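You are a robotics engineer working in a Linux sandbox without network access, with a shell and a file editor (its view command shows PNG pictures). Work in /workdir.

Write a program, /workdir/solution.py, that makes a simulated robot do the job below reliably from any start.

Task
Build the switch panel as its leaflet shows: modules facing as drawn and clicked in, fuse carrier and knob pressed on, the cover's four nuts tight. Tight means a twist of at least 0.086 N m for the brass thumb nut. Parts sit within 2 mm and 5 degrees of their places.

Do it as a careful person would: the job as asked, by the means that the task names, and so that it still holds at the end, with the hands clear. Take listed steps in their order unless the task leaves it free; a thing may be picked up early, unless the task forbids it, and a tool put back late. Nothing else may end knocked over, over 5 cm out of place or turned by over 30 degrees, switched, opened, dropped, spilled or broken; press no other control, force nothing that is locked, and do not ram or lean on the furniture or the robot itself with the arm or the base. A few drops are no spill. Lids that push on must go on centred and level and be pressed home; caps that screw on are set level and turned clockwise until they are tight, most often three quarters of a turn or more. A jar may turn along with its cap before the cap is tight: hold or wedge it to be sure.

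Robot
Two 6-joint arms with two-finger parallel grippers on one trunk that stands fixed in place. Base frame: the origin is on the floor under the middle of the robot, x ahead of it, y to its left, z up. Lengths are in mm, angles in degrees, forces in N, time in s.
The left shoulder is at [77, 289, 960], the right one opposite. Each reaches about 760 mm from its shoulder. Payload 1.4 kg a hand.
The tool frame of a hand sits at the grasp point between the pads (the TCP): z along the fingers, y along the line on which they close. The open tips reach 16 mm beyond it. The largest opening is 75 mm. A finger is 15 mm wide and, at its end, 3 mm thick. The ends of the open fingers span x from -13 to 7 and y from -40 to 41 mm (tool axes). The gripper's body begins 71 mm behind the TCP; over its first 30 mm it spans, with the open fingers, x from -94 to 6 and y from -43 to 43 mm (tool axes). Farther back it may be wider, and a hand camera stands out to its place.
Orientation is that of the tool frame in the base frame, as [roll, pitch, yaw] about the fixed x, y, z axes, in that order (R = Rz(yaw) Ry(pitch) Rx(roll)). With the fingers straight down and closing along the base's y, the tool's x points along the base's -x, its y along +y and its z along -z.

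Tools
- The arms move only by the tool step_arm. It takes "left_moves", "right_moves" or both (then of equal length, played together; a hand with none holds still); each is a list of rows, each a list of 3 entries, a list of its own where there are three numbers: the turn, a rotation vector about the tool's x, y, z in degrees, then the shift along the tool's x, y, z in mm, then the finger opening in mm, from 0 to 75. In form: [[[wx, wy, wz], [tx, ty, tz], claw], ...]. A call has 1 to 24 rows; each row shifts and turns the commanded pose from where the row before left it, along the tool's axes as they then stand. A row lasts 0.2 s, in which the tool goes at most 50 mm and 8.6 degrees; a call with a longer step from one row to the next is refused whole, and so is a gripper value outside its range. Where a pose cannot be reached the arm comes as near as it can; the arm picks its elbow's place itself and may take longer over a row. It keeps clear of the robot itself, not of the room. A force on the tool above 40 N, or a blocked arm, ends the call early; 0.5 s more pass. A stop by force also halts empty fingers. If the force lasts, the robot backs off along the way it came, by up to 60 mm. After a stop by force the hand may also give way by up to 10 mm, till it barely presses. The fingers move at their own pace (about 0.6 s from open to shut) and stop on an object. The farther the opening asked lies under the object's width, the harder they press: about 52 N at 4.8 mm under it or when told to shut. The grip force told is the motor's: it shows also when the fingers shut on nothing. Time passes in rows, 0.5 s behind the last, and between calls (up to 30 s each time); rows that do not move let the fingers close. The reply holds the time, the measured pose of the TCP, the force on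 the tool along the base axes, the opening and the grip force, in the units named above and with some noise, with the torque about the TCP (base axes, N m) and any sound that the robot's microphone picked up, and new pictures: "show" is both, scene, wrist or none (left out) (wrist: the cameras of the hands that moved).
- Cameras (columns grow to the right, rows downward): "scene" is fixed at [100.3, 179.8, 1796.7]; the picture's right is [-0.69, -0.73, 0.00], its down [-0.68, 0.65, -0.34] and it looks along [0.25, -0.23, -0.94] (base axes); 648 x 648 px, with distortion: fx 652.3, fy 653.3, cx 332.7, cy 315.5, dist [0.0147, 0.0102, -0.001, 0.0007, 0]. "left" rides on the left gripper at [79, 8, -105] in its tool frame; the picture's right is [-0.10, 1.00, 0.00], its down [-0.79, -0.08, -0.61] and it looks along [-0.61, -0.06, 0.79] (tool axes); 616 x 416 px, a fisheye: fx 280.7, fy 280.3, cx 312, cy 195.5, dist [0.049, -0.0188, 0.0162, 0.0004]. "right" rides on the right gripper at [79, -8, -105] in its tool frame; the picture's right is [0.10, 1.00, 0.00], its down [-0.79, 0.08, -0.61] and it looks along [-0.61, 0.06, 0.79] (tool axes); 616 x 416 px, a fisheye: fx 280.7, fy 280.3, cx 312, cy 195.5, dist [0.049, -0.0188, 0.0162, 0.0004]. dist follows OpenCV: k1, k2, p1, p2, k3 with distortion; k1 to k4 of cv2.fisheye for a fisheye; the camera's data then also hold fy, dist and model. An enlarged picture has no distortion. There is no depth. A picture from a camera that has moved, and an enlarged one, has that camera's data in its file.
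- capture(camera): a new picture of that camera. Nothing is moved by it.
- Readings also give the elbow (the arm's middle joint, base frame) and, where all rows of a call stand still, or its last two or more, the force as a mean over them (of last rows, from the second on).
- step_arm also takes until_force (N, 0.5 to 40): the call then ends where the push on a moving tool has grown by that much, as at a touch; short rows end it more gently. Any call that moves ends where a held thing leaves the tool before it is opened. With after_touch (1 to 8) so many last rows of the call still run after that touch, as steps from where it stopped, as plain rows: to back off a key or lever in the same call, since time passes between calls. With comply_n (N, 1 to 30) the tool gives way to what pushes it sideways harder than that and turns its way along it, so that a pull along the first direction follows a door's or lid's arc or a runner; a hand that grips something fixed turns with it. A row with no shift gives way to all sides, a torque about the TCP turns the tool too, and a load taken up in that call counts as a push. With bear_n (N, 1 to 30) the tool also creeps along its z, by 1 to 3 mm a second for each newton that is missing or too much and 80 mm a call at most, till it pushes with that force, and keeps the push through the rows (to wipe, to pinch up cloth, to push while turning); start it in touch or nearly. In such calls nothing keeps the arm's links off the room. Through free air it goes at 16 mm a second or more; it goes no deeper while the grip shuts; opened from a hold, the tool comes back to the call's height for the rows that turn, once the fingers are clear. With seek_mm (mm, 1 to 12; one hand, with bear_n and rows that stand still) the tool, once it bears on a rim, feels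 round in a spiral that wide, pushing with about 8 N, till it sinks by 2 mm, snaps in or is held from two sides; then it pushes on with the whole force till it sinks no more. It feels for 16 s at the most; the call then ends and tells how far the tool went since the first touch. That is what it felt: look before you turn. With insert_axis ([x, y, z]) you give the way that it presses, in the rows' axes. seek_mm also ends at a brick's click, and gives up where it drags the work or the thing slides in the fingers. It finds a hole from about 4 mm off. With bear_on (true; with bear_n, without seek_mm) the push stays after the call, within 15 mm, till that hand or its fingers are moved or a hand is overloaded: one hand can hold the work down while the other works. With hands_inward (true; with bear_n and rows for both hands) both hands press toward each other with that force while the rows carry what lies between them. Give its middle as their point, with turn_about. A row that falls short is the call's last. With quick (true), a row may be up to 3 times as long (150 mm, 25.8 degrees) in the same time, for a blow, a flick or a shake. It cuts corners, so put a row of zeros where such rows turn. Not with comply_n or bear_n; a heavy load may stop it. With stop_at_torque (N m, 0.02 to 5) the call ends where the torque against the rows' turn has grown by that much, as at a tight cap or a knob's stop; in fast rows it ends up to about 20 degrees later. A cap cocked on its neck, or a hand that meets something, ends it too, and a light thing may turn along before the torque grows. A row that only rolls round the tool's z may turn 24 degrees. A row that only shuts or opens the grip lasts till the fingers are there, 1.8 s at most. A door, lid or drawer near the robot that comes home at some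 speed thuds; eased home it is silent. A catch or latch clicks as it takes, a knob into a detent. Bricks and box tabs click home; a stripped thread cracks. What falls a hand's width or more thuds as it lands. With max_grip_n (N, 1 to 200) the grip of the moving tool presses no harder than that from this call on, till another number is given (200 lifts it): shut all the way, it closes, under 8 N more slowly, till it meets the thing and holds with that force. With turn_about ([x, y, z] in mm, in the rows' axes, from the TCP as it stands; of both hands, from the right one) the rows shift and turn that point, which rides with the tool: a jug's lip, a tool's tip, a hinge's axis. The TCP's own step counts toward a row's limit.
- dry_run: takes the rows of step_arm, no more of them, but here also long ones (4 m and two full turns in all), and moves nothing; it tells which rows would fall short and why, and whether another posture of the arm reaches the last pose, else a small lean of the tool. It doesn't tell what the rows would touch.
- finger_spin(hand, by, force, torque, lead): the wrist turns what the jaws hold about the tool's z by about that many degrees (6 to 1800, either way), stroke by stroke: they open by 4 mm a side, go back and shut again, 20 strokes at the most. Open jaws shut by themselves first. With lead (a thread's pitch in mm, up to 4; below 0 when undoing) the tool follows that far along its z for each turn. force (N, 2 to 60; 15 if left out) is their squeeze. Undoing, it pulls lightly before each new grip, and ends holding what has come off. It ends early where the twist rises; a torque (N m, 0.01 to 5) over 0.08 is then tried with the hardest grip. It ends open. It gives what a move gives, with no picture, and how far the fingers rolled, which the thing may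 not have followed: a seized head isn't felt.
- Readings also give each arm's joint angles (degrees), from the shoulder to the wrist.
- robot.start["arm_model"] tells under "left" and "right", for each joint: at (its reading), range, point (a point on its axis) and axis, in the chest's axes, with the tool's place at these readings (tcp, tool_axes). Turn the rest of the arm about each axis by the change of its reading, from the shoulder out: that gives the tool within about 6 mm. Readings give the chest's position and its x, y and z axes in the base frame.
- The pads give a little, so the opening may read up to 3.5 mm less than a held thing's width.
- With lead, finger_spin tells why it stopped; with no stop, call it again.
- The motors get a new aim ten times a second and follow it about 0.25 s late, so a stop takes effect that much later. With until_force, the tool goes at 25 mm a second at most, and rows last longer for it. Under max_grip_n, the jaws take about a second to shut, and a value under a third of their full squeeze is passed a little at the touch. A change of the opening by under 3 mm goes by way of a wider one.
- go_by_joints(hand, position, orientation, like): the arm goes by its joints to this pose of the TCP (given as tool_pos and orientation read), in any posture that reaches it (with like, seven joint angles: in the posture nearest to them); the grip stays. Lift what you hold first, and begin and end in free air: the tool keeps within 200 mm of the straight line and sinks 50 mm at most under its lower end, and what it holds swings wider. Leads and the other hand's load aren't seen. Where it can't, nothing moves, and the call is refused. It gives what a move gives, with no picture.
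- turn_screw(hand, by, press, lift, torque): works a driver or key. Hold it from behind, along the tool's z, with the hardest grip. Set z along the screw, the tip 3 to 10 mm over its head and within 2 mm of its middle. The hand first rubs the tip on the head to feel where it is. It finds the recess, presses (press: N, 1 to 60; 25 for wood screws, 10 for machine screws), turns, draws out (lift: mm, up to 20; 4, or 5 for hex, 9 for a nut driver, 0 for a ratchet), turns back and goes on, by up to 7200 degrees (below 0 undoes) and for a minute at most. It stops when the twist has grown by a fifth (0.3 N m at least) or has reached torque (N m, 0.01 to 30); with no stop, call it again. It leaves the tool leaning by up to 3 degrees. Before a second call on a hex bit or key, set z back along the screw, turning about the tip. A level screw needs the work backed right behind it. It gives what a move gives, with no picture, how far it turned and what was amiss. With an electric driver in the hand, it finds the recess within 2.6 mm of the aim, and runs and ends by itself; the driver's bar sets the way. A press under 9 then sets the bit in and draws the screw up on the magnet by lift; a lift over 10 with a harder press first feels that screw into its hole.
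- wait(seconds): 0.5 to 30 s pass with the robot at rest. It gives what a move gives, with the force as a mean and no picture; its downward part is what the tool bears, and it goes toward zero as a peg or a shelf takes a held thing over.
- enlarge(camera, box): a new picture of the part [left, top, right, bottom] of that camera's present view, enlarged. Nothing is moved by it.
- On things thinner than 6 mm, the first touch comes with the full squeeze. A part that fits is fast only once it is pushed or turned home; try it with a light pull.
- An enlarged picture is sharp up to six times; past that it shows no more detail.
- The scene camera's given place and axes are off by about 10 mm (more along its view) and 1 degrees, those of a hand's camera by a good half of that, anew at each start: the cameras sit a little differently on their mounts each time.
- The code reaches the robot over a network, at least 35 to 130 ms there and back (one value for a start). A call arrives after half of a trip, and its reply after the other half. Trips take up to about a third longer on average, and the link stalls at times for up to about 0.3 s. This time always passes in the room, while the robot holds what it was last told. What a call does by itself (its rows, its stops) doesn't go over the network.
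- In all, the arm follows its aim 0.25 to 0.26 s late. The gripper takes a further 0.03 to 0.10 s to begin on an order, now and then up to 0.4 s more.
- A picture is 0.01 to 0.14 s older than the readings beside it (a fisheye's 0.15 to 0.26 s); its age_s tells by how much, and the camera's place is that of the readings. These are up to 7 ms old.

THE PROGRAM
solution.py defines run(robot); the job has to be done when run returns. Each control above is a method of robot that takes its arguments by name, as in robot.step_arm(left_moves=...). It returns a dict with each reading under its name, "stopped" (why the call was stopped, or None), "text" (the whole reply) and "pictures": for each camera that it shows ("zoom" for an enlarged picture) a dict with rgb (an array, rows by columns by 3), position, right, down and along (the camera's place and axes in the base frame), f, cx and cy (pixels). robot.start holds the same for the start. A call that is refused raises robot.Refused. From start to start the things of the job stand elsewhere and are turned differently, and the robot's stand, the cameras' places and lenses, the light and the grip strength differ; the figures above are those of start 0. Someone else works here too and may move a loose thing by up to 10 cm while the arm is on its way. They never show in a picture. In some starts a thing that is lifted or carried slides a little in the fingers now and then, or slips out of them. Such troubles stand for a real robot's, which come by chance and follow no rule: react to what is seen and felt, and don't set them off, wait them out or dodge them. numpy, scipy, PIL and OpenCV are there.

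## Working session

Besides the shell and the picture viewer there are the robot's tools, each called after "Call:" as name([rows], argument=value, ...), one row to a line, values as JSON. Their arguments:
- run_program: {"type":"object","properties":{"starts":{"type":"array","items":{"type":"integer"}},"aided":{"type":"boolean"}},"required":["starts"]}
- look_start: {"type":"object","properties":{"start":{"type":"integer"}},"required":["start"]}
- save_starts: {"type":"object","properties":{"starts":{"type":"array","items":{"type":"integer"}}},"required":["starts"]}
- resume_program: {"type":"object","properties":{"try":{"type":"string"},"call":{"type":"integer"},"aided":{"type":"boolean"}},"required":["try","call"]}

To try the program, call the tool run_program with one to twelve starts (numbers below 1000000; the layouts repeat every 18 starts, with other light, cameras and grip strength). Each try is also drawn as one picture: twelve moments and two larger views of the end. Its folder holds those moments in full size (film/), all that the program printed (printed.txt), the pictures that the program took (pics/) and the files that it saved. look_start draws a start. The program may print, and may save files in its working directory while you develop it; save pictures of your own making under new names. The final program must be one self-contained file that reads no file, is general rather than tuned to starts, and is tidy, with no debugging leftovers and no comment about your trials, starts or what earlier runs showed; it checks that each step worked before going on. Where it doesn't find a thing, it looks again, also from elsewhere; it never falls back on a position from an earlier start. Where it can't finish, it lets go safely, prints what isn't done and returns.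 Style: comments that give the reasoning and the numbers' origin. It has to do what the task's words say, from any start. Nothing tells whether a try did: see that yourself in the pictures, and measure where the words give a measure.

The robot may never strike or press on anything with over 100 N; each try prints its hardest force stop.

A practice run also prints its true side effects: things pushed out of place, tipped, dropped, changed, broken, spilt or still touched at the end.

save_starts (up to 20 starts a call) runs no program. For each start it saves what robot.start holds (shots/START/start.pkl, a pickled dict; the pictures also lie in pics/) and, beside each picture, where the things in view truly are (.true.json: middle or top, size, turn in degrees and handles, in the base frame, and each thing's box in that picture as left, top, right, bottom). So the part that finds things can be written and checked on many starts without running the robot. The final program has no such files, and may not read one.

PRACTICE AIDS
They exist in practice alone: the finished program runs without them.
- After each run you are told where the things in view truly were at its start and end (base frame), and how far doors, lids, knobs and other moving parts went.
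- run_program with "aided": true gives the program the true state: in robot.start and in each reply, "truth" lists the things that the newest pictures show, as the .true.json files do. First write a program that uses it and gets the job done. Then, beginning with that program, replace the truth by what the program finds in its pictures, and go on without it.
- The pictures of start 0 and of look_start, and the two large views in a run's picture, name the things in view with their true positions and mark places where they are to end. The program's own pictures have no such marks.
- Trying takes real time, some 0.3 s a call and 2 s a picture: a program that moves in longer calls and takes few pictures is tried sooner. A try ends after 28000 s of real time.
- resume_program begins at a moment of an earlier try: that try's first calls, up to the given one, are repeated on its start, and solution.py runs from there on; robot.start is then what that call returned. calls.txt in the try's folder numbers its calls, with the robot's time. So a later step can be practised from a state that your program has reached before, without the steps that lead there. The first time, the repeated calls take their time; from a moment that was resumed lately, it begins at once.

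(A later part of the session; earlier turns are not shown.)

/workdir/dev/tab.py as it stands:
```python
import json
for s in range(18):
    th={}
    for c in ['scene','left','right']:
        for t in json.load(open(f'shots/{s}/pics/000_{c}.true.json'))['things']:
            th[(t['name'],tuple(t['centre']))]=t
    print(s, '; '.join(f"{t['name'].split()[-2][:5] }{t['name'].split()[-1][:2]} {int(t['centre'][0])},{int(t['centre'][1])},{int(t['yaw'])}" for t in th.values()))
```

```bash
cd /workdir/dev; cat src/c_vision.py src/f_find.py
```

```text
# ----------------------------------------------------------------------------------------------
# Pictures, and fitting a model's edges to them
# ----------------------------------------------------------------------------------------------

class Picture:
    """A picture with its lens. Points are given in the camera's axes (right, down, along)."""

    def __init__(self, data):
        self.rgb = np.asarray(data["rgb"])[..., :3]
        self.f = np.array([data["f"], data.get("fy", data["f"])], float)
        self.c = np.array([data["cx"], data["cy"]], float)
        self.dist = data["dist"] if data.get("model") == "fisheye" else None
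        self.told = pose(Rotation.from_matrix(np.array([data["right"], data["down"], data["along"]]).T).as_matrix(),
                         data["position"])
        self.smooth = cv2.GaussianBlur(self.rgb.astype(np.float32), (0, 0), 0.8)

    def project(self, X):
        X = np.asarray(X, float)
        if self.dist is None:
            return X[..., :2] / np.maximum(X[..., 2:], 1e-3) * self.f + self.c
        r = np.hypot(X[..., 0], X[..., 1])[..., None] + 1e-9
        a = np.arctan2(r, X[..., 2:])
        k, a2 = self.dist, a * a
        return X[..., :2] / r * a * (1 + a2 * (k[0] + a2 * (k[1] + a2 * (k[2] + a2 * k[3])))) * self.f + self.c

    def inside(self, uv, margin=3):
        h, w = self.rgb.shape[:2]
        ok = (uv[..., 0] > margin) & (uv[..., 0] < w - 1 - margin) & (uv[..., 1] > margin) & (uv[..., 1] < h - 1 - margin)
        if self.dist is not None:  # the fisheye's corners are black
            ok &= np.linalg.norm(uv - self.c, axis=-1) < 1.08 * self.f[0]
        return ok

    def sample(self, uv):
        """Colours at a 2-D array of pixel positions."""
        uv = uv.astype(np.float32)
        return cv2.remap(self.smooth, uv[..., 0], uv[..., 1], cv2.INTER_LINEAR, borderMode=cv2.BORDER_REPLICATE)


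def hidden(points, eye, planes, margin=0.0):
    """Which points lie behind a convex solid (rows n, d with n.x + d < 0 inside) seen from eye."""
    a = planes[:, :3] @ eye + planes[:, 3] - margin
    b = (points - eye) @ planes[:, :3].T
    t = -a / np.where(np.abs(b) < 1e-9, 1e-9, b)
    enter = np.where(b < 0, t, 0).max(axis=1)
    leave = np.where(b >= 0, t, 1).min(axis=1)
    return enter < np.minimum(leave, 1)


def moved_solid(T, planes, margin=0.0):
    """A convex solid put at pose T and grown by a margin."""
    n = planes[:, :3] @ T[:3, :3].T
    return np.c_[n, planes[:, 3] - n @ T[:3, 3] - margin]


def visible_edges(model, T, picture, screens=(), most=450):
    """The model's edge samples in view at pose T (in the camera's axes).

    Gives points, tangents and outward directions in the model's axes, the colour step that is
    expected across each, and which are details. Screens are solids (camera's axes) in the way.
    """
    e = model.edges
    eye = inv(T)[:3, 3]
    view = unit(eye - e["point"])
    a, b = (e["n1"] * view).sum(1), (e["n2"] * view).sum(1)
    rim = (np.maximum(a, b) > 0.05) & (np.minimum(a, b) <= 0.0)
    crease = (np.minimum(a, b) > 0.12) & e["crease"]
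    out = unit(np.cross(e["tangent"], view))
    out *= np.sign((out * e["out"]).sum(1))[:, None]
    # A rounded edge shows its outline one radius off the axis of the rounding.
    point = e["point"] + out * e["radius"][:, None]
    keep = np.flatnonzero(rim | crease)
    X = apply(T, point[keep])
    keep = keep[(X[:, 2] > 20) & picture.inside(picture.project(X))]
    for k, planes in enumerate(model.solids):
        keep = keep[(e["solid"][keep] == k) | ~hidden(point[keep], eye, planes, -0.2)]
    for planes in screens:
        keep = keep[~hidden(apply(T, point[keep]), np.zeros(3), planes)]
    keep = keep[np.linspace(0, len(keep) - 1, min(len(keep), most)).astype(int)]
    step = np.where(rim[:, None], e["rim_step"], e["crease_step"])
    return point[keep], e["tangent"][keep], out[keep], step[keep], e["detail"][keep]


def edge_normals(picture, T, point, tangent, out):
    """Pixel positions, outward unit normals in the picture, and pixels per mm."""
    X = apply(T, point)
    uv = picture.project(X)
    along = unit(picture.project(X + 0.1 * tangent @ T[:3, :3].T) - uv)
    normal = np.c_[-along[:, 1], along[:, 0]]
    across = ((picture.project(X + 0.1 * out @ T[:3, :3].T) - uv) * normal).sum(1) / 0.1
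    return uv, normal * np.sign(across)[:, None], np.abs(across)


def edge_responses(picture, uv, normal, step, span):
    """How much the picture looks like the expected edge at each pixel offset along the normal."""
    offsets = np.arange(-span - 1, span + 2)
    along = np.c_[normal[:, 1], -normal[:, 0]]
    line = uv[:, None] + offsets[None, :, None] * normal[:, None]
    profile = sum(picture.sample(line + k * along[:, None]) for k in (-1.5, 0, 1.5)) / 3
    # Relative to the local brightness, so that light and shade count alike.
    slope = (profile[:, :-2] - profile[:, 2:]) / (profile[:, 1:-1].mean(2, keepdims=True) + 25)
    signed = (slope * step[:, None]).sum(2)
    return np.where(step.any(1)[:, None], np.maximum(signed, 0), np.linalg.norm(slope, axis=2))


def edge_peaks(response, count=3, least=0.045):
    """Sub-pixel offsets and strengths of each row's strongest peaks."""
    a, b, c = response[:, :-2], response[:, 1:-1], response[:, 2:]
    height = np.where((b >= a) & (b > c) & (b > least), b, 0)
    best = np.argsort(-height, axis=1)[:, :count]
    a, b, c, height = (np.take_along_axis(m, best, 1) for m in (a, b, c, height))
    offset = best + 1 - response.shape[1] // 2 + np.clip(0.5 * (a - c) / np.minimum(a - 2 * b + c, -1e-6), -0.5, 0.5)
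    return offset, np.where(height > 0.3 * height[:, :1], height, 0)


def pixel_jacobian(picture, T, point, normal):
    """Change of each point's offset along its normal with a twist of the model about its origin."""
    X = apply(T, point)
    uv = picture.project(X)
    g = np.stack([((picture.project(X + 0.05 * T[:3, k]) - uv) * normal).sum(1) / 0.05 for k in range(3)], 1)
    return np.c_[g, np.radians(np.cross(point, g))]


class Fit:
    """A model's pose T in the camera's axes, with the share and number of edge samples found.

    details is the share found of the marks that tell kinds and turns apart. info and gradient are
    the normal equations that the picture alone gives at T.
    """

    def __init__(self, T, share=0.0, count=0, details=0.0, info=None, gradient=None):
        self.T, self.share, self.count, self.details, self.info, self.gradient = T, share, count, details, info, gradient


def fit_edges(model, T, picture, spread, screens=(), spans=(4.0, 2.0, 1.0, 0.6), prior=None):
    """Refine the pose T of a model by pulling its edges onto the picture's.

    spread: how far (6 numbers or a covariance, in the model's axes) it may lie from the prior pose.
    spans: how far (mm) to either side the edges are sought in each round.
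    """
    spread = np.asarray(spread, float)
    pull = np.linalg.inv(spread) if spread.ndim == 2 else np.diag(spread ** -2.0)
    prior = T if prior is None else prior
    for span_mm in spans:
        point, tangent, out, step, detail = visible_edges(model, T, picture, screens)
        if len(point) < 12:
            return Fit(T)
        uv, normal, scale = edge_normals(picture, T, point, tangent, out)
        span = int(max(3, span_mm * np.median(scale)))
        offset, strength = edge_peaks(edge_responses(picture, uv, normal, step, span + 1))
        J = pixel_jacobian(picture, T, point, normal)
        # Neighbouring samples share their errors, so the picture counts as 40 samples at the most.
        worth = min(1.0, 40.0 / len(point))
        for width in np.geomspace(max(span / 2, 1.0), max(span / 6, 0.6), 4):
            miss = offset - ((picture.project(apply(T, point)) - uv) * normal).sum(1)[:, None]
            liking = np.sqrt(np.minimum(strength, 0.5) / 0.5) / (1 + (miss / width) ** 2) ** 2
            pick = liking.argmax(1)[:, None]
            miss, weight = np.take_along_axis(miss, pick, 1)[:, 0], np.take_along_axis(liking, pick, 1)[:, 0]
            w = weight * worth / max(0.5, width / 2) ** 2
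            info, gradient = J.T @ (J * w[:, None]), J.T @ (w * miss)
            change = np.linalg.solve(info + pull, gradient + pull @ twist(inv(T) @ prior))
            T = T @ untwist(change)
    found = (weight > 0) & (np.abs(miss) < np.maximum(1.3, 0.3 * scale))
    return Fit(T, found.mean(), found.sum(), found[detail].sum() / (detail.sum() + 1), info, gradient - info @ change)


def scan(model, poses, picture, axes, reach, screens=(), keep=2):
    """Slide each of the poses along two axes (camera's axes) by up to reach; the best few places."""
    grid = np.stack(np.meshgrid(*[np.linspace(-reach, reach, 21)] * 2), -1).reshape(-1, 2)
    found, slopes = [], None
    for T in poses:
        point, tangent, out, step, _ = visible_edges(model, T, picture, screens, 120)
        if len(point) < 12:
            continue
        uv, normal, scale = edge_normals(picture, T, point, tangent, out)
        if slopes is None:  # blurred so that no edge falls between the grid's places
            blur = max(0.8, 0.06 * reach * np.median(scale))
            smooth = cv2.GaussianBlur(picture.rgb.astype(np.float32), (0, 0), blur)
            level = (smooth.mean(2, keepdims=True) + 25) * 8 / (2.5 * blur)
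            slopes = [cv2.Sobel(smooth, -1, *order) / level for order in ((1, 0), (0, 1))]
        moves = np.array([picture.project(apply(T, point) + axis) - uv for axis in axes])
        where = (uv + np.einsum("ga,apc->gpc", grid, moves)).astype(np.float32)
        dx, dy = (cv2.remap(slope, where, None, cv2.INTER_LINEAR) for slope in slopes)
        nx, ny = normal.T[:, :, None].astype(np.float32)
        across, along = dx * nx + dy * ny, np.linalg.norm(dx * ny - dy * nx, axis=2)
        strength = np.where(step.any(1), -(across * step).sum(2), np.linalg.norm(across, axis=2))
        score = (np.maximum(strength - along, 0) / (np.abs(strength) + 0.15)).sum(1) / (len(point) + 10)
        for _ in range(keep):
            best = score.argmax()
            found.append((score[best], shift(*grid[best] @ axes) @ T))
            score[np.linalg.norm(grid - grid[best], axis=1) < reach / 3] = -1
    return sorted(found, key=lambda entry: -entry[0])[:keep]
# ----------------------------------------------------------------------------------------------
# Finding things whose place is not known
# ----------------------------------------------------------------------------------------------

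def ramp(value, low, high):
    return np.clip((value - low) / (high - low), 0, 1)


def colours(rgb, grey):
    """How much each pixel looks like each kind of surface (0 to 1).

    Against the gripper's grey, log(red / blue) is about -0.37 on the table, under -0.9 on the fuse
    carrier, 0 on white, grey and black, and over 0.5 on brown, red, yellow and brass.
    """
    red, green, blue = np.moveaxis(np.log((rgb + 4.0) / grey), -1, 0)
    warm, reddish = red - blue, red - green
    table = ramp(warm, -0.12, -0.24) * ramp(warm, -0.85, -0.65) * ramp(blue - green, 0.0, 0.06)
    yellow = ramp(green - blue, 0.2, 0.4) * ramp(reddish - 0.6 * warm, 0.0, -0.1) * ramp(warm, 0.2, 0.4)
    return {"table": table, "solid": 1 - table, "neutral": ramp(np.abs(warm), 0.25, 0.13), "blue": ramp(warm, -0.65, -0.85),
            "yellow": yellow, "brown": ramp(reddish, 0.12, 0.25) * (1 - yellow), "warm": ramp(warm, 0.2, 0.4)}


class Plan:
    """A view redrawn as from straight above, true for things at height z."""

    LOW, HIGH = np.array([130.0, -650]), np.array([870.0, 650])  # all that the arms can reach

    def __init__(self, view, z, step, without=()):
        self.step = step
        x, y = np.meshgrid(*(np.arange(a, b, step) for a, b in zip(self.LOW, self.HIGH)), indexing="ij")
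        X = apply(inv(view.camera), np.stack([x, y, np.full_like(x, z)], -1))
        uv = view.picture.project(X)
        covered = cv2.dilate(silhouette(view, [(view.body, view.hand.T)] + [(thing.model, thing.T) for thing in without]), np.ones((7, 7)))
        covered = cv2.remap(covered, uv.astype(np.float32), None, cv2.INTER_NEAREST)
        self.known = ((X[..., 2] > 50) & view.picture.inside(uv) & (covered == 0)).astype(np.float32)
        self.maps = {name: (value * self.known).astype(np.float32)
                     for name, value in colours(view.picture.sample(uv), view.hand.grey).items()}

    def place(self, index):
        return self.LOW + self.step * np.asarray(index)

    def mean(self, name, kernel, doubt=0.15):
        """A map's mean under a kernel, over the pixels in view; a share doubt counts as unlike."""
        kernel = kernel / kernel.sum()
        seen, total = (cv2.filter2D(m, -1, kernel, borderType=cv2.BORDER_CONSTANT) for m in (self.known, self.maps[name]))
        return np.maximum(total, 0) / (doubt + (1 - doubt) * np.maximum(seen, 0))


def silhouette(view, placed):
    """A mask of where these (model, pose) pairs show in the picture."""
    mask = np.zeros(view.picture.rgb.shape[:2], np.uint8)
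    for model, T in placed:
        for corners in model.corners:
            X = apply(inv(view.camera) @ T, corners)
            if len(X) <= 8:  # the fisheye bends long edges
                X = (X[:, None, None] + np.linspace(0, 0.5, 4)[:, None] * (X - X[:, None])[:, :, None]).reshape(-1, 3)
            uv = view.picture.project(X[X[:, 2] > 5])
            if len(uv) > 2:
                cv2.fillConvexPoly(mask, cv2.convexHull(np.clip(uv, -4000, 4000).astype(np.int32)), 1)
    return mask


# The two large things as seen from above: the height of their top and its colours, outermost first.
DRAWINGS = {
    "base": (DECK, [("neutral", rectangle(270, 165))] + [("warm", rectangle(178, 38, 0, y)) for y in (-ROW, ROW)]),
    "cover": (COVER_REST + COVER_THICKNESS, [("solid", rectangle(277, 173)), ("brown", rectangle(277, 173))]
              + [("table", rectangle(181, 47, 0, y)) for y in (-ROW, ROW)]),
}


def locate_large(view, kind):
    """The likeliest pose of the base or the cover by its colours (to half a turn), and its score."""
    height, drawing = DRAWINGS[kind]
    plan, best = Plan(view, TABLE + height, 5.0), (0.0, None)
    names = list(dict.fromkeys(name for name, _ in drawing))
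    for yaw in range(0, 180, 4):
        canvas = np.zeros((71, 71), np.uint8)
        for name, outline in drawing:
            corners = (outline @ turn("z", yaw)[:2, :2].T / plan.step + 35)[:, ::-1]
            cv2.fillConvexPoly(canvas, np.round(corners * 16).astype(np.int32), names.index(name) + 1, shift=4)
        score = np.prod([plan.mean(name, (canvas == k + 1).astype(np.float32), 0.3)
                         for k, name in enumerate(names) if (canvas == k + 1).any()], axis=0)
        if score.max() > best[0]:
            index = np.unravel_index(score.argmax(), score.shape)
            best = score.max(), flat(*plan.place(index), TABLE + (COVER_REST if kind == "cover" else 0), yaw)
    return best


def find_large(view, thing):
    """Find the base or the cover by its colours, then by its edges; tells whether that worked."""
    score, rough = locate_large(view, thing.kind)
    if score < 0.2:
        return False
    if thing.known:  # it is the arm that is in doubt
        fit = view.fit(thing, rough @ flat(0, 0, 0, 180 * round((yaw_of(thing.T) - yaw_of(rough)) / 180)))
        return fit.share > 0.7 and view.scene.absorb(view.hand, thing, fit)
    fits = []
    for flip in range(0, SYMMETRY[thing.kind], 180):  # the slots tell which way round the base lies
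        view.scene.put(thing, rough @ flat(0, 0, 0, flip), None, (30, 0.2, 0.1, 6))
        fits.append((view.fit(thing, thing.T), thing.local))
    fits.sort(key=lambda entry: -entry[0].share)
    fit, thing.local = fits[0]
    log("large", thing.kind, round(score, 2), [(round(f.share, 2), f.count) for f, _ in fits])  #DEV
    thing.known = (fit.share > max([0.7] + [other.share + 0.04 for other, _ in fits[1:]]) and fit.count > 120
                   and view.scene.absorb(view.hand, thing, fit))
    return thing.known


def blobs(view, room):
    """The middles of the patches on the table that are of a part's size and no known thing."""
    plan = Plan(view, TABLE + 15, 2.0, view.scene.known)
    solid = cv2.morphologyEx((plan.maps["solid"] > 0.5).astype(np.uint8), cv2.MORPH_CLOSE, np.ones((3, 3)))
    depth = cv2.GaussianBlur(cv2.distanceTransform(solid, cv2.DIST_L2, 5), (0, 0), 1.0) * plan.step
    ring = np.zeros((41, 41), np.float32)
    cv2.circle(ring, (20, 20), 18, 1, 4)
    peaks = (depth == cv2.dilate(depth, np.ones((13, 13)))) & (depth > 5) & (depth < 34) & (plan.mean("table", ring, 0.05) > 0.25)
    found = []
    for index in sorted(np.argwhere(peaks), key=lambda index: -depth[tuple(index)]):
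        point = np.r_[plan.place(index), TABLE + 15]
        if room.holds(point) and all(np.linalg.norm(point - other) > 22 for other in found):
            found.append(point)
    return found


def identify(view, point, kinds):
    """Which of these kinds of part stands near a point: (score, kind, fit), the best first."""
    camera, screens, picture = view.camera, view.screens(near=point), view.picture
    table, light = colours(picture.smooth, view.hand.grey)["table"], picture.smooth.mean(2)
    clear = 1 - silhouette(view, [(view.body, view.hand.T)] + [(thing.model, thing.T) for thing in view.scene.known])
    rim = int(2.5 * picture.f[0] / np.linalg.norm(point - camera[:3, 3])) | 1
    # The table's own colour at this place; dark or blue parts are told from it by brightness and hue.
    usual = np.median(picture.smooth[table >= min(0.9, table.max())], axis=0) + 4
    ratio = (picture.smooth + 4) / usual
    bare = table * ramp(ratio.mean(2), 0.5, 0.75) * ramp(ratio[..., 2] / ratio[..., 0], 1.3, 1.15)
    results = []
    for kind in kinds:
        model, ray = part_model(kind), point - camera[:3, 3]
        x, y, _ = point + ray * (TABLE + model.height / 2 - point[2]) / ray[2]
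        # The outline is sought first; the marks then tell which of its equal turns is right.
        period = 90 if WIDTH.get(kind) == WIDE else min(180, SYMMETRY[kind])
        poses = [inv(camera) @ flat(x, y, TABLE, yaw) for yaw in range(0, max(period, 1), 10)]
        for _, T in scan(model, poses, picture, camera[:2, :3], 15, screens, 1):
            for yaw in range(0, SYMMETRY[kind], period) if period else (0,):
                fit = fit_edges(model, T @ flat(0, 0, 0, yaw), picture, (6, 6, 6, 2, 2, 8), screens, (3, 1.5, 0.8, 0.6))
                inner = silhouette(view, [(model, camera @ fit.T)])
                outer = (cv2.dilate(inner, np.ones((3 * rim, 3 * rim))) - cv2.dilate(inner, np.ones((rim, rim)))) * clear
                filled = ((1 - bare) * inner * clear).sum() / (inner.sum() + 1)
                alone = ramp((table * outer).sum() / (outer.sum() + 1), 0.2, 0.6)
                white = ((light > 1.5 * usual.mean()) * inner).sum() / (inner.sum() + 1)
                tone = 1 if kind not in WIDTH else ramp(white, 0.35, 0.15) if kind in GREY else ramp(white, 0.05, 0.2)
                results.append((fit.share * np.sqrt(fit.details) * filled * alone * tone, kind, fit))
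                fit.why = np.array([fit.share, fit.details, filled, alone, white])  #DEV
    return sorted(results, key=lambda entry: -entry[0])
```

```bash
cd /workdir/dev; cat src/g_plan.py src/h_look.py
```

```text
# ----------------------------------------------------------------------------------------------
# Planning: where a hand may go
# ----------------------------------------------------------------------------------------------

def box(low, high, T=np.eye(4)):
    """A box as the pose of its middle and its half sizes."""
    low, high = np.array(low, float), np.array(high, float)
    return T @ shift(*(low + high) / 2), (high - low) / 2


def boxes_of(thing, T=None):
    return [box(corners.min(0), corners.max(0), thing.T if T is None else T) for corners in thing.model.corners]


class Room:
    """The furniture, measured from the table's front left corner, which is read off the pictures."""

    DEPTH = 445.0  # a wall stands behind the table and another at its left end
    PLINTH = (290.0, -680.0, -225.0)  # front, right and left end of the block that the leaflet leans on

    def __init__(self):
        self.table = self.seen = 0.0
        self.corner = np.array([200.0, 420.0])  # until it is seen: as near as can be

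    def learn(self, view):
        plan = Plan(view, TABLE, 5.0, view.scene.known)
        self.table, self.seen = np.maximum(self.table, plan.maps["table"]), np.maximum(self.seen, plan.known)
        x, y = np.meshgrid(np.arange(-40, self.DEPTH + 40, plan.step), np.arange(-1000, 40, plan.step), indexing="ij")
        drawing = np.where(self.on_table(x, y), 1, -1).astype(np.float32)
        score = cv2.filter2D(2 * self.table - self.seen, -1, drawing, anchor=(200, 8), borderType=cv2.BORDER_CONSTANT)
        self.corner = plan.place(np.unravel_index(score.argmax(), score.shape))

    def on_table(self, x, y, margin=0.0):
        front, right, left = self.PLINTH
        return ((x >= margin) & (x < self.DEPTH - margin) & (y < -margin)
                & ~((x >= front - margin) & (y >= right - margin) & (y < left + margin)))

    def holds(self, point, margin=0.0):
        return self.on_table(*(point[:2] - self.corner), margin)

    def boxes(self):
        far, corner, (front, right, left) = 2000, shift(*self.corner, TABLE), self.PLINTH
        return [box((-far, -far, -far), (far, far, 0), corner),
                box((self.DEPTH - 5, -far, 0), (far, far, far), corner),
                box((self.DEPTH - 50, -far, 190), (far, far, far), corner),  # the window's sill
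                box((-far, 5, 0), (far, far, far), corner),
                box((front, right, 0), (far, left, 40), corner),
                box((0, right, 0), (far, left, 400), corner @ pose(turn("y", 17), (front + 10, 0, 35)))]  # the leaflet


@functools.cache
def hand_balls(opening):
    """Balls (x, y, z, radius) in the tool's axes that outline the hand; the larger include a margin."""
    heights, backs, thicknesses = np.array(FINGER_SLICES)[::-1].T
    balls = [(x, side * (opening / 2 + y * np.interp(z, heights, thicknesses)), z, 0.5 + (FINGER_TIP - z) / 25)
             for z in (FINGER_TIP, 10, 3, -5, -15, -28, -43, -58)
             for x in np.linspace(np.interp(z, heights, backs), FINGER_FRONT, 3) for y in (0, 1) for side in (-1, 1)]
    balls += [(x, y, z, 8) for x in np.linspace(-94, 6, 5) for y in (-43, -15, 15, 43) for z in (-71, -101)]  # the body
    return np.array(balls + [(85, -8, -113, 18), (85, 8, -113, 18), (45, 0, -118, 14), (-44, 0, -125, 50)])  # camera, its stalk, motor


class Planner:
    LEANS = np.arange(-30, 56, 5)  # beyond these the body or the camera would come down to the table

    def __init__(self, scene, room):
        self.scene, self.room = scene, room

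    def obstacles(self, hand, *but):
        things = [thing for thing in self.scene.known if thing not in but and thing.parent is not hand]
        boxes = self.room.boxes() + [one for thing in things for one in boxes_of(thing)]
        # Other people's things stand beyond the last of the parts on the right.
        boxes.append(box((0, -2000, 0), (2000, min([-500] + [thing.T[1, 3] for thing in things]) - 60, TABLE + 110)))
        for other in self.scene.hands:
            if other is not hand:
                balls = self.balls(other, other.q, 75)
                boxes.append(box((balls[:, :3] - balls[:, 3:]).min(0), (balls[:, :3] + balls[:, 3:]).max(0)))
        return boxes

    def balls(self, hand, q, opening, load=None):
        """The balls of hand and wrist, and the corners of a load (tool axes), at these readings."""
        _, pitch, swing, tool = hand.rough_links(q)
        on_tool = hand_balls(round(opening))
        if load is not None:
            on_tool = np.r_[on_tool, np.c_[load, np.ones(len(load))]]
        sets = []
        for T, balls in ((tool, on_tool), (swing, np.array([(25, 0, 0, 48), (-20, 0, 0, 48)])), (pitch, np.array([(0, 0, 0, 52)]))):
            middles = balls[:, :3] @ np.swapaxes(T[..., :3, :3], -1, -2) + T[..., None, :3, 3]
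            sets.append(np.concatenate([middles, np.broadcast_to(balls[:, 3:], middles.shape[:-1] + (1,))], -1))
        return np.concatenate(sets, -2)

    def gaps(self, hand, q, opening, boxes, load=None):
        """The least distance between the hand and the boxes (up to 40 mm) for each row of readings."""
        balls = self.balls(hand, q, opening, load)
        gaps = np.full(balls.shape[:-1], 40.0)
        for T, half in boxes:
            local = np.abs((balls[..., :3] - T[:3, 3]) @ T[:3, :3]) - half
            gaps = np.minimum(gaps, np.maximum(np.maximum(local[..., 0], local[..., 1]), local[..., 2]) - balls[..., 3])
        return gaps.min(-1)

    def costs(self, hand, T, opening, boxes, heights=(0, 30, 70)):
        """How awkward it is to come down to each of the tool poses T; infinite where it can't be done."""
        q = np.array([hand.rough_reading(shift(z=height) @ T) for height in heights])
        # Near full stretch a millimetre takes degrees of the elbow, so that keeps a larger reserve.
        left = np.minimum(spare(q) - 4, np.nan_to_num(q[..., 2] - 32, nan=-1)).min(0)
        cost = np.full(left.shape, np.inf)
        if (left > 0).any():
            gap = self.gaps(hand, q[:, left > 0], opening, boxes).min(0)
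            cost[left > 0] = np.where(gap > 0, 1.5 * ramp(gap, 8, 0) ** 2 + 2 * ramp(left[left > 0], 22, 0) ** 2, np.inf)
        return cost

    def route(self, hand, goal, opening):
        """Joint readings that lead to goal clear of everything, drawn up and back as far as need be."""
        held = [thing for thing in self.scene.known if thing.parent is hand]
        load = np.concatenate([apply(thing.local, np.concatenate(thing.model.corners)) for thing in held]) if held else None
        boxes, ends = self.obstacles(hand), np.array([hand.q, goal])
        at_ends = self.gaps(hand, ends, opening, boxes, load)
        tools, best = hand.rough_links(ends)[-1], (-np.inf, None)
        home = backward(hand.sign, parking(hand))
        for rise, back in ((0, 0), (25, 0), (25, 30), (60, 15), (60, 70), (110, 40), (110, 120)):
            inward = unit([60, -300 * hand.sign, 0] - tools[:, :3, 3] * [1, 1, 0])
            up = [hand.rough_reading(shift(*back * way + UP * rise) @ T) for way, T in zip(inward, tools)]
            for stops in ([up[0], up[1]], [up[0], (up[0] + up[1] + home) / 3, up[1]], [up[0], home, up[1]]):
                path = np.array([hand.q] + stops + [goal])
                if spare(path[1:-1]).min() < 0:
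                    continue
                q = np.concatenate([np.linspace(a, b, 2 + int(np.abs(a - b).max() / 3)) for a, b in zip(path, path[1:])])
                # Fast moves stray by some 15 mm; less is asked only near an end that has less itself.
                off = np.abs(q[:, None] - ends).max(2)
                worst = (self.gaps(hand, q, opening, boxes, load) - np.minimum(18, (at_ends - 2 + off).min(1))).min()
                if worst >= 0:
                    return path[1:]
                best = max(best, (worst, path[1:]), key=lambda entry: entry[0])
        if best[0] < -12:
            raise Trouble(f"the {hand.side} arm finds no free way")
        return best[1]

    def viewpoint(self, hand, point, distance=270.0, turned=0.0):
        """A tool pose from which the camera looks down at a point, which shows above the fingers."""
        azimuth = np.degrees(np.arctan2(point[1] + 300 * hand.sign, point[0] - 60))
        poses, liking = [], []
        for slant, swing, farther in itertools.product(range(5, 65, 10), range(-90, 91, 15), (0, 50, 110)):
            R = turn("z", azimuth + swing) @ turn("y", 15 - slant) @ DOWN
            eye = point - (distance + farther) * turn("z", azimuth + swing) @ turn("y", -slant) @ -UP
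            poses.append(pose(R, eye - R @ hand.mount[:3, 3]))
            liking.append(((slant - 15) / 25) ** 2 + ((swing - turned) / 45) ** 2 + farther / 60)
        grown = [(T, half + 20) for T, half in self.obstacles(hand)]
        cost = self.costs(hand, np.array(poses), 75, grown, (0,)) + liking
        return poses[cost.argmin()] if np.isfinite(cost.min()) else None


def parking(hand):
    return pose(DOWN, (250, -300 * hand.sign, 965))


# For each kind: the height down to which the fingers reach, and its size there in x and y.
GRIPS = {**{kind: (BODY + 3.5, width, LENGTH) for kind, width in WIDTH.items()},
         "carrier": (13.0, 16.0, 32.0), "knob": (5.0, 23.8, 23.8), "nut": (5.5, 19.0, 19.0), "cover": (0.0, None, COVER_BAR)}
SPREAD_OPEN = 16.0  # the fingers come down this much wider than the part


def tip_pose(x, y, z, heading, lean):
    """The tool's pose with the fingertips' lowest corner at height z and their middle over (x, y)."""
    R = turn("z", heading) @ turn("y", -lean) @ DOWN
    lowest = min((R @ [edge, 0, FINGER_TIP])[2] for edge in (FINGER_SLICES[0][1], FINGER_FRONT))
    return pose(R, np.r_[([x, y, 0] - R @ [0.3, 0, 13.0])[:2], z - lowest])


@functools.cache
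def grasps(kind):
    """Tool poses in a thing's axes (heading by lean), the headings, and the width that each grips."""
    low, *sizes = GRIPS[kind]
    headings = np.arange(0, 360, 180 if kind == "cover" else 90 if SYMMETRY[kind] else 15)
    poses = np.array([[tip_pose(0, 0, low, heading, lean) for lean in Planner.LEANS] for heading in headings])
    return poses, headings, np.array([sizes[int(heading % 180 == 0)] for heading in headings])


def grasp_costs(planner, hand, thing, T, opening=SPREAD_OPEN, heights=(0, 30, 70)):
    """The cost of each grasp on a thing at pose T."""
    poses, _, widths = grasps(thing.kind)
    boxes, cost = planner.obstacles(hand, thing), np.zeros(poses.shape[:2])
    for width in set(widths):
        cost[widths == width] = planner.costs(hand, T @ poses[widths == width], width + opening, boxes, heights)
    return cost + (Planner.LEANS / 45) ** 2


def best_grasp(kind, pick, place):
    """The grasp that is cheapest for both ends: (cost, its index, the turn that the thing ends with)."""
    headings = grasps(kind)[1]
    choices = []
    for turned in range(0, 360, SYMMETRY[kind] or headings[1]):
        total = pick + np.roll(place, -turned // headings[1], 0)
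        choices.append((total.min(), np.unravel_index(total.argmin(), total.shape), turned))
    return min(choices)
# ----------------------------------------------------------------------------------------------
# Moving about and looking
# ----------------------------------------------------------------------------------------------

class Lookout:
    """Moves the hands through free air and keeps the scene up to date from their pictures."""

    def __init__(self, robot):
        self.robot, self.scene, self.room = robot, Scene(robot), Room()
        self.planner = Planner(self.scene, self.room)
        self.base, self.cover = self.scene.base, self.scene.cover
        self.right, self.left = self.scene.hands
        self.parked = set()

    def travel(self, hand, T, pace=1.0):
        """Bring a hand to pose T; the other one makes room."""
        for other in self.scene.hands:
            if other is not hand:
                self.park(other)
        self.go(hand, hand.reading(T), pace)

    def go(self, hand, q, pace=1.0):
        self.parked.discard(hand)
        hand.fall_in_step()
        hand.follow(self.planner.route(hand, q, hand.claw), pace)

    def park(self, hand):
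        if hand not in self.parked:
            self.go(hand, backward(hand.sign, parking(hand)))
            self.parked.add(hand)

    def look(self, hand, points=None, margin=15.0):
        """A picture at rest: the whole view, or an enlarged one of these points and a margin (mm)."""
        hand.note(self.robot.wait(seconds=0.5))
        if points is None:
            return View(self.scene, hand, self.robot.capture(camera=hand.side)["pictures"][hand.side])
        X = apply(inv(hand.T @ hand.eye), np.reshape(points, (-1, 3)))
        uv, size = hand.lens.project(X), np.array(hand.lens.rgb.shape[1::-1])
        # Beyond six times, enlarging brings out nothing more.
        side = np.clip(np.ptp(uv, axis=0).max() + 2 * margin * hand.lens.f[0] / np.linalg.norm(X, axis=1).min(), size[0] / 6, 400)
        corner = np.clip((uv.min(0) + uv.max(0) - side) / 2, 0, size - side)
        reply = self.robot.enlarge(camera=hand.side, box=np.r_[corner, corner + side].round().astype(int).tolist())
        return View(self.scene, hand, reply["pictures"]["zoom"])

    def look_at(self, hand, point, **how):
        """A whole view with the point in it, or None if the hand has no such view."""
        T = self.planner.viewpoint(hand, np.r_[point[:2], TABLE + 20], **how)
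        if T is None:
            return None
        self.travel(hand, T)
        return self.look(hand)

    def nearer(self, point):
        """The hands, the one whose shoulder is nearer to the point first."""
        return sorted(self.scene.hands, key=lambda hand: hand.sign * point[1])

    def check_fingers(self, hand):
        """See where the fingers lie in the picture: that tells how the camera sits on the hand."""
        tips = [(x, y * (hand.width / 2 + 10), z) for x, z in ((5, FINGER_TIP), (-30, -12), (5, -20)) for y in (-1, 1)]
        return self.look(hand, apply(hand.T, tips), 12).track(None, 0.7)

    def bearings(self, view):
        """Put the arm's model right from all that shows in a whole view; notes which parts are gone."""
        if self.base.known and view.shows(self.base) > 0.25 and not view.track(self.base, 0.6):
            find_large(view, self.base)
        table = colours(view.picture.smooth, view.hand.grey)["table"]
        things = [thing for thing in self.scene.known if thing is not self.base and thing.parent is None]
        for thing in sorted(things, key=lambda thing: np.linalg.norm((thing.T - view.camera)[:3, 3]))[:7]:
            if view.shows(thing) > 0.7 and not view.track(thing, 0.7):
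                mask = silhouette(view, [(thing.model, thing.T)])
                if (table * mask).sum() > 0.7 * mask.sum():
                    log("gone", thing.kind, thing.T[:2, 3])  #DEV
                    thing.known = False

    def calibrate(self):
        """Find the base, and learn each arm's errors by looking at it from several sides."""
        for hand in (self.left, self.right):
            self.park(hand)
            hand.set_claw(75)
        for hand in self.scene.hands:
            if not any(self.check_fingers(hand) for _ in range(2)):
                log("fingers not found")  #DEV
        for hand in self.scene.hands:
            seen, guess = 0, np.array([400.0, 30.0])  # the base stands between the arms
            for turned in (0, 70, -40, 30, 0, -70):
                view = self.look_at(hand, self.base.T[:2, 3] if self.base.known else guess, turned=turned * hand.sign)
                if view is not None:
                    seen += find_large(view, self.base)
                    self.room.learn(view)
                    guess = self.room.corner + [165, -450]  # in front of the leaflet
                    log("calib", hand.side, turned, seen, self.room.corner, twist(self.base.T))  #DEV
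                if seen == 3:
                    break
        if not self.base.known:
            raise Trouble("the base was not found")

    def take_stock(self, view, near, within):
        """Identify the strange patches that a whole view shows clearly; gives those that it doesn't."""
        unclear = []
        for point in sorted(blobs(view, self.room), key=lambda point: np.linalg.norm(point[:2] - near[:2])):
            missing = [thing for thing in self.scene.things[2:] if not thing.known]
            if not missing or any(np.linalg.norm((thing.T[:3, 3] - point)[:2]) < 22 for thing in self.scene.known):
                continue
            if np.linalg.norm(point[:2] - near[:2]) > within or not view.clear_at(point):
                unclear.append(point)
                continue
            close = self.look(view.hand, point, 50)
            results = identify(close, point, dict.fromkeys(thing.kind for thing in missing))
            log("ident", point[:2], [(k, round(float(s), 2)) for s, k, _ in results[:2]], results[0][2].why if results else "")  #DEV
            if not results or results[0][0] < max([0.5] + [score + 0.1 for score, _, _ in results[1:2]]):
                unclear.append(point)
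                continue
            _, kind, fit = results[0]
            thing, T = next(thing for thing in missing if thing.kind == kind), close.camera @ fit.T
            self.scene.put(thing, flat(*T[:2, 3], TABLE, yaw_of(T)), None, (12, 0.1, 0.1, 10))
            thing.known = self.scene.absorb(view.hand, thing, fit)
        return unclear

    def search(self, wanted, first=()):
        """Look at the given places and then all over the table till the wanted things are known."""
        sweep = [self.room.corner + offset for offset in
                 ((200, -130), (170, -290), (60, -470), (110, -650), (110, -830), (320, -830), (320, -700), (330, -130))]
        for turned in (0, 50, -50):
            places, visited = [np.array(place[:2]) for place in list(first) + sweep], []
            while places and not all(thing.known for thing in wanted):
                place = places.pop(0)
                hand = self.nearer(place)[0]
                view = self.look_at(hand, place, turned=turned)
                if view is None:
                    continue
                visited.append(place)
                self.bearings(view)
                if not self.cover.known:
                    find_large(view, self.cover)
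                self.room.learn(view)
                for point in self.take_stock(view, place, 190):
                    if self.room.holds(point, 15) and all(np.linalg.norm(point[:2] - other) > 45 for other in places + visited):
                        places.append(point[:2])
        missing = [thing.kind for thing in wanted if not thing.known]
        if missing:
            raise Trouble("not found: " + ", ".join(missing))
```

```bash
cd /workdir/dev; cat hooks.py core.py build.py tests/look.py plan_test.py show.py; ls; ls ../runs | tail -8
```

```text
import pickle,time as _time,os,traceback
np.set_printoptions(precision=2,suppress=True,linewidth=170)
_T0=_time.time()
class Wrap:
    calls=0;pics=0;sim=0;spent={}
    def __init__(s,robot): s.r=robot;s.start=robot.start;s.Refused=robot.Refused
    def __getattr__(s,name):
        def f(**k):
            t=_time.time();out=getattr(s.r,name)(**k);e=Wrap.spent.setdefault(name,[0,0]);e[0]+=1;e[1]=round(e[1]+_time.time()-t,1)
            if e[0]==1 and name in('capture','enlarge'): log(name,list(out))
            Wrap.calls+=1;Wrap.sim=out.get('time',Wrap.sim);Wrap.pics+=len(out.get('pictures') or {})
            if out.get('stopped'): log('STOPPED',name,out['stopped'])
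            for w in ('click','thud','crack','sound'):
                if w in out['text'].lower(): log('HEARD',[l for l in out['text'].split('\n') if w in l.lower()][0][:200]);break
            return out
        return f
def log(*a):
    with open('log.txt','a') as f: print(f'[{_time.time()-_T0:4.0f} c{Wrap.calls} p{Wrap.pics}]',*a,file=f)
def track_log(view,thing,fit,before,found):
    with open('track.txt','a') as f: print(f'p{Wrap.pics}',view.hand.side,'wide' if view.picture.dist is not None else 'zoom',thing.kind if thing else 'fingers',int(found),round(fit.share,2),fit.count,'chi',round(getattr(fit,'chi',-1),1),twist(inv(before)@fit.T),file=f)
def _plain(o):
    if isinstance(o,(Hand,Thing,Model,Scene,Room,Planner,Picture)) or type(o).__name__ in('Job','Lookout'): return True
class _P(pickle.Pickler):
    def persistent_id(s,o):
        if isinstance(o,Wrap): return 'robot'
        if isinstance(o,type) and globals().get(o.__name__) is o: return 'class:'+o.__name__
def dump(obj,name):
    with open(name,'wb') as f: _P(f).dump(obj)
def undump(name,robot=None):
    class U(pickle.Unpickler):
        def persistent_load(s,i): return robot if i=='robot' else globals()[i[6:]]
    return U(open(name,'rb')).load()
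_init=View.__init__
def _view_init(s,scene,hand,data):
    _init(s,scene,hand,data)
    if os.path.isdir('views'):
        keep=[(h.lens,h.reply) for h in scene.hands]
        for h in scene.hands: h.lens=h.reply=None
        models=[t.model for t in scene.things]
        for t in scene.things: t.model=None
        dump((scene,hand,{k:v for k,v in data.items() if k!='rgb'},[t.kind for t in scene.things]),f'views/{Wrap.pics}.pkl')
        cv2.imwrite(f'views/{Wrap.pics}.jpg',np.asarray(data['rgb'])[...,2::-1],[1,97])
        for h,(a,b) in zip(scene.hands,keep): h.lens,h.reply=a,b
        for t,m in zip(scene.things,models): t.model=m
View.__init__=_view_init
import glob,pickle,sys,time,json
from PIL import Image
for _f in sorted(glob.glob('/workdir/dev/src/*.py'))+['/workdir/dev/hooks.py']: exec(compile(open(_f).read(),_f,'exec'))
def log(*a): print(*a)
def track_log(*a): pass
View.__init__=_init
def rundir(n,start=''): return sorted(glob.glob(f'/workdir/runs/{int(n):03d}_start{start}*'))[0]
def get_view(d,p):
    scene,hand,data,kinds=undump(f'{d}/views/{p}.pkl');data['rgb']=cv2.imread(f'{d}/views/{p}.jpg')[...,::-1]
    for t in scene.things: t.model=base_model() if t.kind=='base' else cover_model() if t.kind=='cover' else part_model(t.kind)
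    if hasattr(scene,'rebuild'): scene.rebuild()
    hand.seen_at=hand.q.copy();return View(scene,hand,data)
def overlay(v,things=None):
    im=(255*(v.picture.rgb/255.)**.7).astype(np.uint8)
    for t in [None]+list(v.scene.known if things is None else things):
        T=v.scene.expect(v.hand,t)[0];m=v.fingers if t is None else t.model
        P=visible_edges(m,T,v.picture,() if t is None else v.screens(t))[0]
        for u in v.picture.project(apply(T,P)): cv2.circle(im,(int(u[0]*8),int(u[1]*8)),6,(255,0,255) if t is None or t.kind=='base' else (0,255,0),-1,cv2.LINE_AA,3)
    return im
def sheet(ims,cols=3,size=420):
    ims=[cv2.resize(i,(int(i.shape[1]*size/i.shape[0]),size),interpolation=cv2.INTER_AREA) for i in ims];w=max(i.shape[1] for i in ims)
    ims=[np.pad(i,((0,0),(0,w-i.shape[1]),(0,0))) for i in ims];ims+=[ims[0]*0]*(-len(ims)%cols)
    Image.fromarray(np.vstack([np.hstack(ims[i:i+cols]) for i in range(0,len(ims),cols)])).save('/workdir/dev/v/a.png')
def draw_boxes(v,im,boxes,clip):
    for T,h in boxes:
        c=np.array(list(itertools.product((-1,1),repeat=3)))*h
        for a in c:
            for e in c:
                if (a!=e).sum()==1:
                    P=apply(T,np.linspace(a,e,500));P=P[(P[:,2]>739)&(P[:,0]<clip)];X=apply(inv(v.camera),P);X=X[X[:,2]>0]
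                    for u in v.picture.project(X):
                        if 0<=u[0]<im.shape[1] and 0<=u[1]<im.shape[0]: im[int(u[1]),int(u[0])]=(255,255,0)
    return im
import glob,sys,os
# python3 build.py [test-name] : concatenates src/*.py (+ dev hooks and a test's run) into solution.py ; "final" = no hooks
parts=[open(f).read() for f in sorted(glob.glob('/workdir/dev/src/*.py'))]
src='\n\n'.join(p.rstrip('\n')+'\n' for p in parts)
name=sys.argv[1] if len(sys.argv)>1 else 'final'
if name=='final': src=''.join(l for l in src.splitlines(True) if '#DEV' not in l)
if name!='final':
    src+='\n\n'+open('/workdir/dev/hooks.py').read()
    if name!='dev': src+='\n\n'+open(f'/workdir/dev/tests/{name}.py').read()
compile(src,'solution.py','exec')
open('/workdir/solution.py','w').write(src);print(name,len(src.split('\n')),'lines')
def run(robot):
    os.mkdir('views');job=Lookout(Wrap(robot))
    try:
        job.calibrate();job.search(job.scene.things)
    except Exception: log(traceback.format_exc())
    for t in job.scene.known: log(t.kind,t.T[:2,3],round(yaw_of(t.T),1))
    for h in job.scene.hands: log(h.errors)
    log('sim',Wrap.sim);dump(job,f'job_{Wrap.calls}.pkl')
from core import *
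import re,subprocess
class Fake:
    def __init__(s,start): s.start=start
START=pickle.load(open('../runs/014_start18/d.pkl','rb'))['start']
NAMES={'panelba':'base','coverpl':'cover','fuseba':'fuse base','lampmo':'lamp','rockesw':'rocker','dimmemo':'dimmer','usbmo':'usb','sockemo':'socket','fuseca':'carrier','dimmekn':'knob','thumbnu':'nut'}
LAY=subprocess.run(['python3','dev/tab.py'],cwd='/workdir',capture_output=True,text=True).stdout.strip().split('\n')
FRONT={0:305,1:255,4:355,5:260,7:355,8:350,9:215,14:305,17:220}
def layout(n,cls=Lookout):
    job=cls(Fake(START));sc=job.scene
    for item in LAY[n].split(' ',1)[1].split('; '):
        name,v=item.split();x,y,yaw=map(float,v.split(','));t=next(t for t in sc.things if t.kind==NAMES[name] and not t.known)
        sc.put(t,flat(x,y,TABLE+(12 if t.kind=='cover' else 0),yaw)@shift(7 if t.kind=='base' else 0),None,(1,1,1,1))
    job.room.corner=np.array([FRONT.get(n,sc.base.T[0,3]-170),sc.cover.T[1,3]+115])
    for h in sc.hands: h.q=backward(h.sign,parking(h))
    return job
if __name__=='__main__':
  for n in range(int(sys.argv[1]),18,2):
    job=layout(n);sc=job.scene;P=job.planner;out=[]
    steps=[(k,shift(x,y,DECK-BODY)) for k,x,y in LEAFLET]+[('cover',shift(z=DECK)),('knob',shift(67.5,37,DECK+11)),('carrier',shift(-78.75,37,DECK+1))]
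    for kind,target in steps:
        best=[]
        for part in [t for t in sc.known if t.kind==kind and t.parent is None]:
            for h in sc.hands:
                a=grasp_costs(P,h,part,part.T);b=grasp_costs(P,h,part,sc.base.T@target,6,(15,35,60))
                best.append(best_grasp(kind,a,b)+(h.side[0],a.min(),b.min(),part))
        c=min(best,key=lambda e:e[0]);part=c[-1]
        out.append(f"{kind[:4]} {c[3]}{c[0]:.1f}/{Planner.LEANS[c[1][1]]}" if np.isfinite(c[0]) else f"{kind[:4].upper()}({min(b[4] for b in best if b[-1] is part):.1f},{min(b[5] for b in best):.1f})")
        sc.put(part,sc.base.T@target,sc.base,(1,1,1,1))
    print(n,' '.join(out))
# python3 show.py RUN[_START] p1 p2 ... [raw] [cols=N] [size=N]
from core import *
a=sys.argv[1:];d=rundir(*a[0].split('_'));o=dict(x.split('=') for x in a if '=' in x)
vs=[get_view(d,p) for p in a[1:] if p.isdigit()]
sheet([(255*(v.picture.rgb/255.)**.7).astype(np.uint8) if 'raw' in a else overlay(v) for v in vs],int(o.get('cols',3)),int(o.get('size',420)))
__pycache__
build.py
cal13.pkl
cal13b.pkl
cal13c.pkl
core.py
dump.py
hooks.py
kin.py
lib.py
meas.py
models0.py
mont.py
off.py
plan_test.py
refine.py
sheet.py
show.py
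src
t.py
t2.py
tab.py
tests
v
014_start23
014_start25
014_start26
014_start27
014_start32
014_start35
015_start19
015_start22
```

```bash
cd /workdir; ls runs/015_start19 runs/015_start22 | head -40; tail -32 runs/015_start19/log.txt | cut -c1-200; tail -3 runs/015_start19/calls.txt | cut -c1-200; python3 dev/tab.py | sed -n '2p;5p'
```

```text
runs/015_start19:
calls.txt
film
film.png
job_504.pkl
log.txt
pics
printed.txt
solution.py
track.txt
views

runs/015_start22:
calls.txt
film
film.png
job_561.pkl
log.txt
pics
printed.txt
solution.py
track.txt
views
[ 840 c501 p198] ident [ 552. -438.] [('usb', 0.04), ('usb', 0.04)] [0.24 0.05 0.97 0.81 0.  ]
[ 843 c504 p199] Traceback (most recent call last):
  File "solution.py", line 1436, in run
    job.calibrate();job.search(job.scene.things)
                    ~~~~~~~~~~^^^^^^^^^^^^^^^^^^
  File "solution.py", line 1385, in search
    raise Trouble("not found: " + ", ".join(missing))
<run_path>.Trouble: not found: usb

[ 843 c504 p199] base [436.09  78.53] -91.4
[ 843 c504 p199] cover [440.36 420.47] 0.6
[ 843 c504 p199] fuse base [ 339.44 -590.85] 89.7
[ 843 c504 p199] lamp [310.34 -26.11] 154.4
[ 843 c504 p199] rocker [ 429.62 -148.98] 63.6
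[ 843 c504 p199] rocker [ 607.74 -237.95] -82.1
[ 843 c504 p199] rocker [ 639.57 -180.51] 179.8
[ 843 c504 p199] rocker [ 476.12 -342.97] -60.1
[ 843 c504 p199] dimmer [ 340.07 -156.47] 82.1
[ 843 c504 p199] socket [ 411.97 -216.65] -52.3
[ 843 c504 p199] socket [ 516.35 -214.3 ] -87.4
[ 843 c504 p199] socket [ 316.19 -252.24] 72.0
[ 843 c504 p199] knob [ 445.68 -279.74] -3.2
[ 843 c504 p199] carrier [ 587.53 -278.14] 70.4
[ 843 c504 p199] nut [496.88 276.81] 2.7
[ 843 c504 p199] nut [280.48  36.97] -3.2
[ 843 c504 p199] nut [376.04 306.82] 0.6
[ 843 c504 p199] nut [291.15 281.71] -4.9
[ 843 c504 p199] [ -0.14  -2.23  -1.16   3.13  -0.07  -0.67   0.     0.    -0.     0.    -0.     0.     0.07   0.     0.     0.24   0.27   0.11   0.     0.68  -0.43   1.26   0.46   0.
   7.16   0.86 -17.51   4.63   4.04  -4.81  -0.1   -0.04  -0.25]
[ 843 c504 p199] [-0.67  0.44 -0.18 -0.11 -2.58  0.29 -0.01 -0.03 -0.01  0.01 -0.08  0.08  0.14  0.    0.    0.22  0.22  0.17  0.    0.06  0.   -0.24 -0.27  0.    3.46  0.12  2.12 -5.24
 -1.98  7.22 -0.93 -0.19 -0.36]
[ 843 c504 p199] sim 708.3
502 707.2 s step_arm
503 708.3 s wait
504 708.4 s capture
1 panelba 431,89,-91; coverpl 434,424,1; fuseba 582,-168,-105; lampmo 306,-23,155; rockesw 475,-343,-60; rockesw 426,-146,64; rockesw 638,-177,-180; rockesw 608,-234,-82; dimmemo 336,-155,82; usbmo 371,-337,-72; sockemo 312,-252,72; sockemo 409,-215,-52; sockemo 515,-212,-87; fuseca 587,-277,-109; dimmekn 443,-279,177; thumbnu 275,40,-34
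4 panelba 529,35,-92; coverpl 582,362,2; fuseba 761,-255,-64; lampmo 533,-167,169; rockesw 498,-436,-86; rockesw 743,-438,-50; rockesw 419,-274,-95; rockesw 628,-363,68; dimmemo 496,-272,44; usbmo 668,-233,72; sockemo 406,-208,-2; sockemo 386,-404,81; sockemo 744,-332,-102; fuseca 553,-376,-36; dimmekn 604,-186,-137; thumbnu 487,230,160
```

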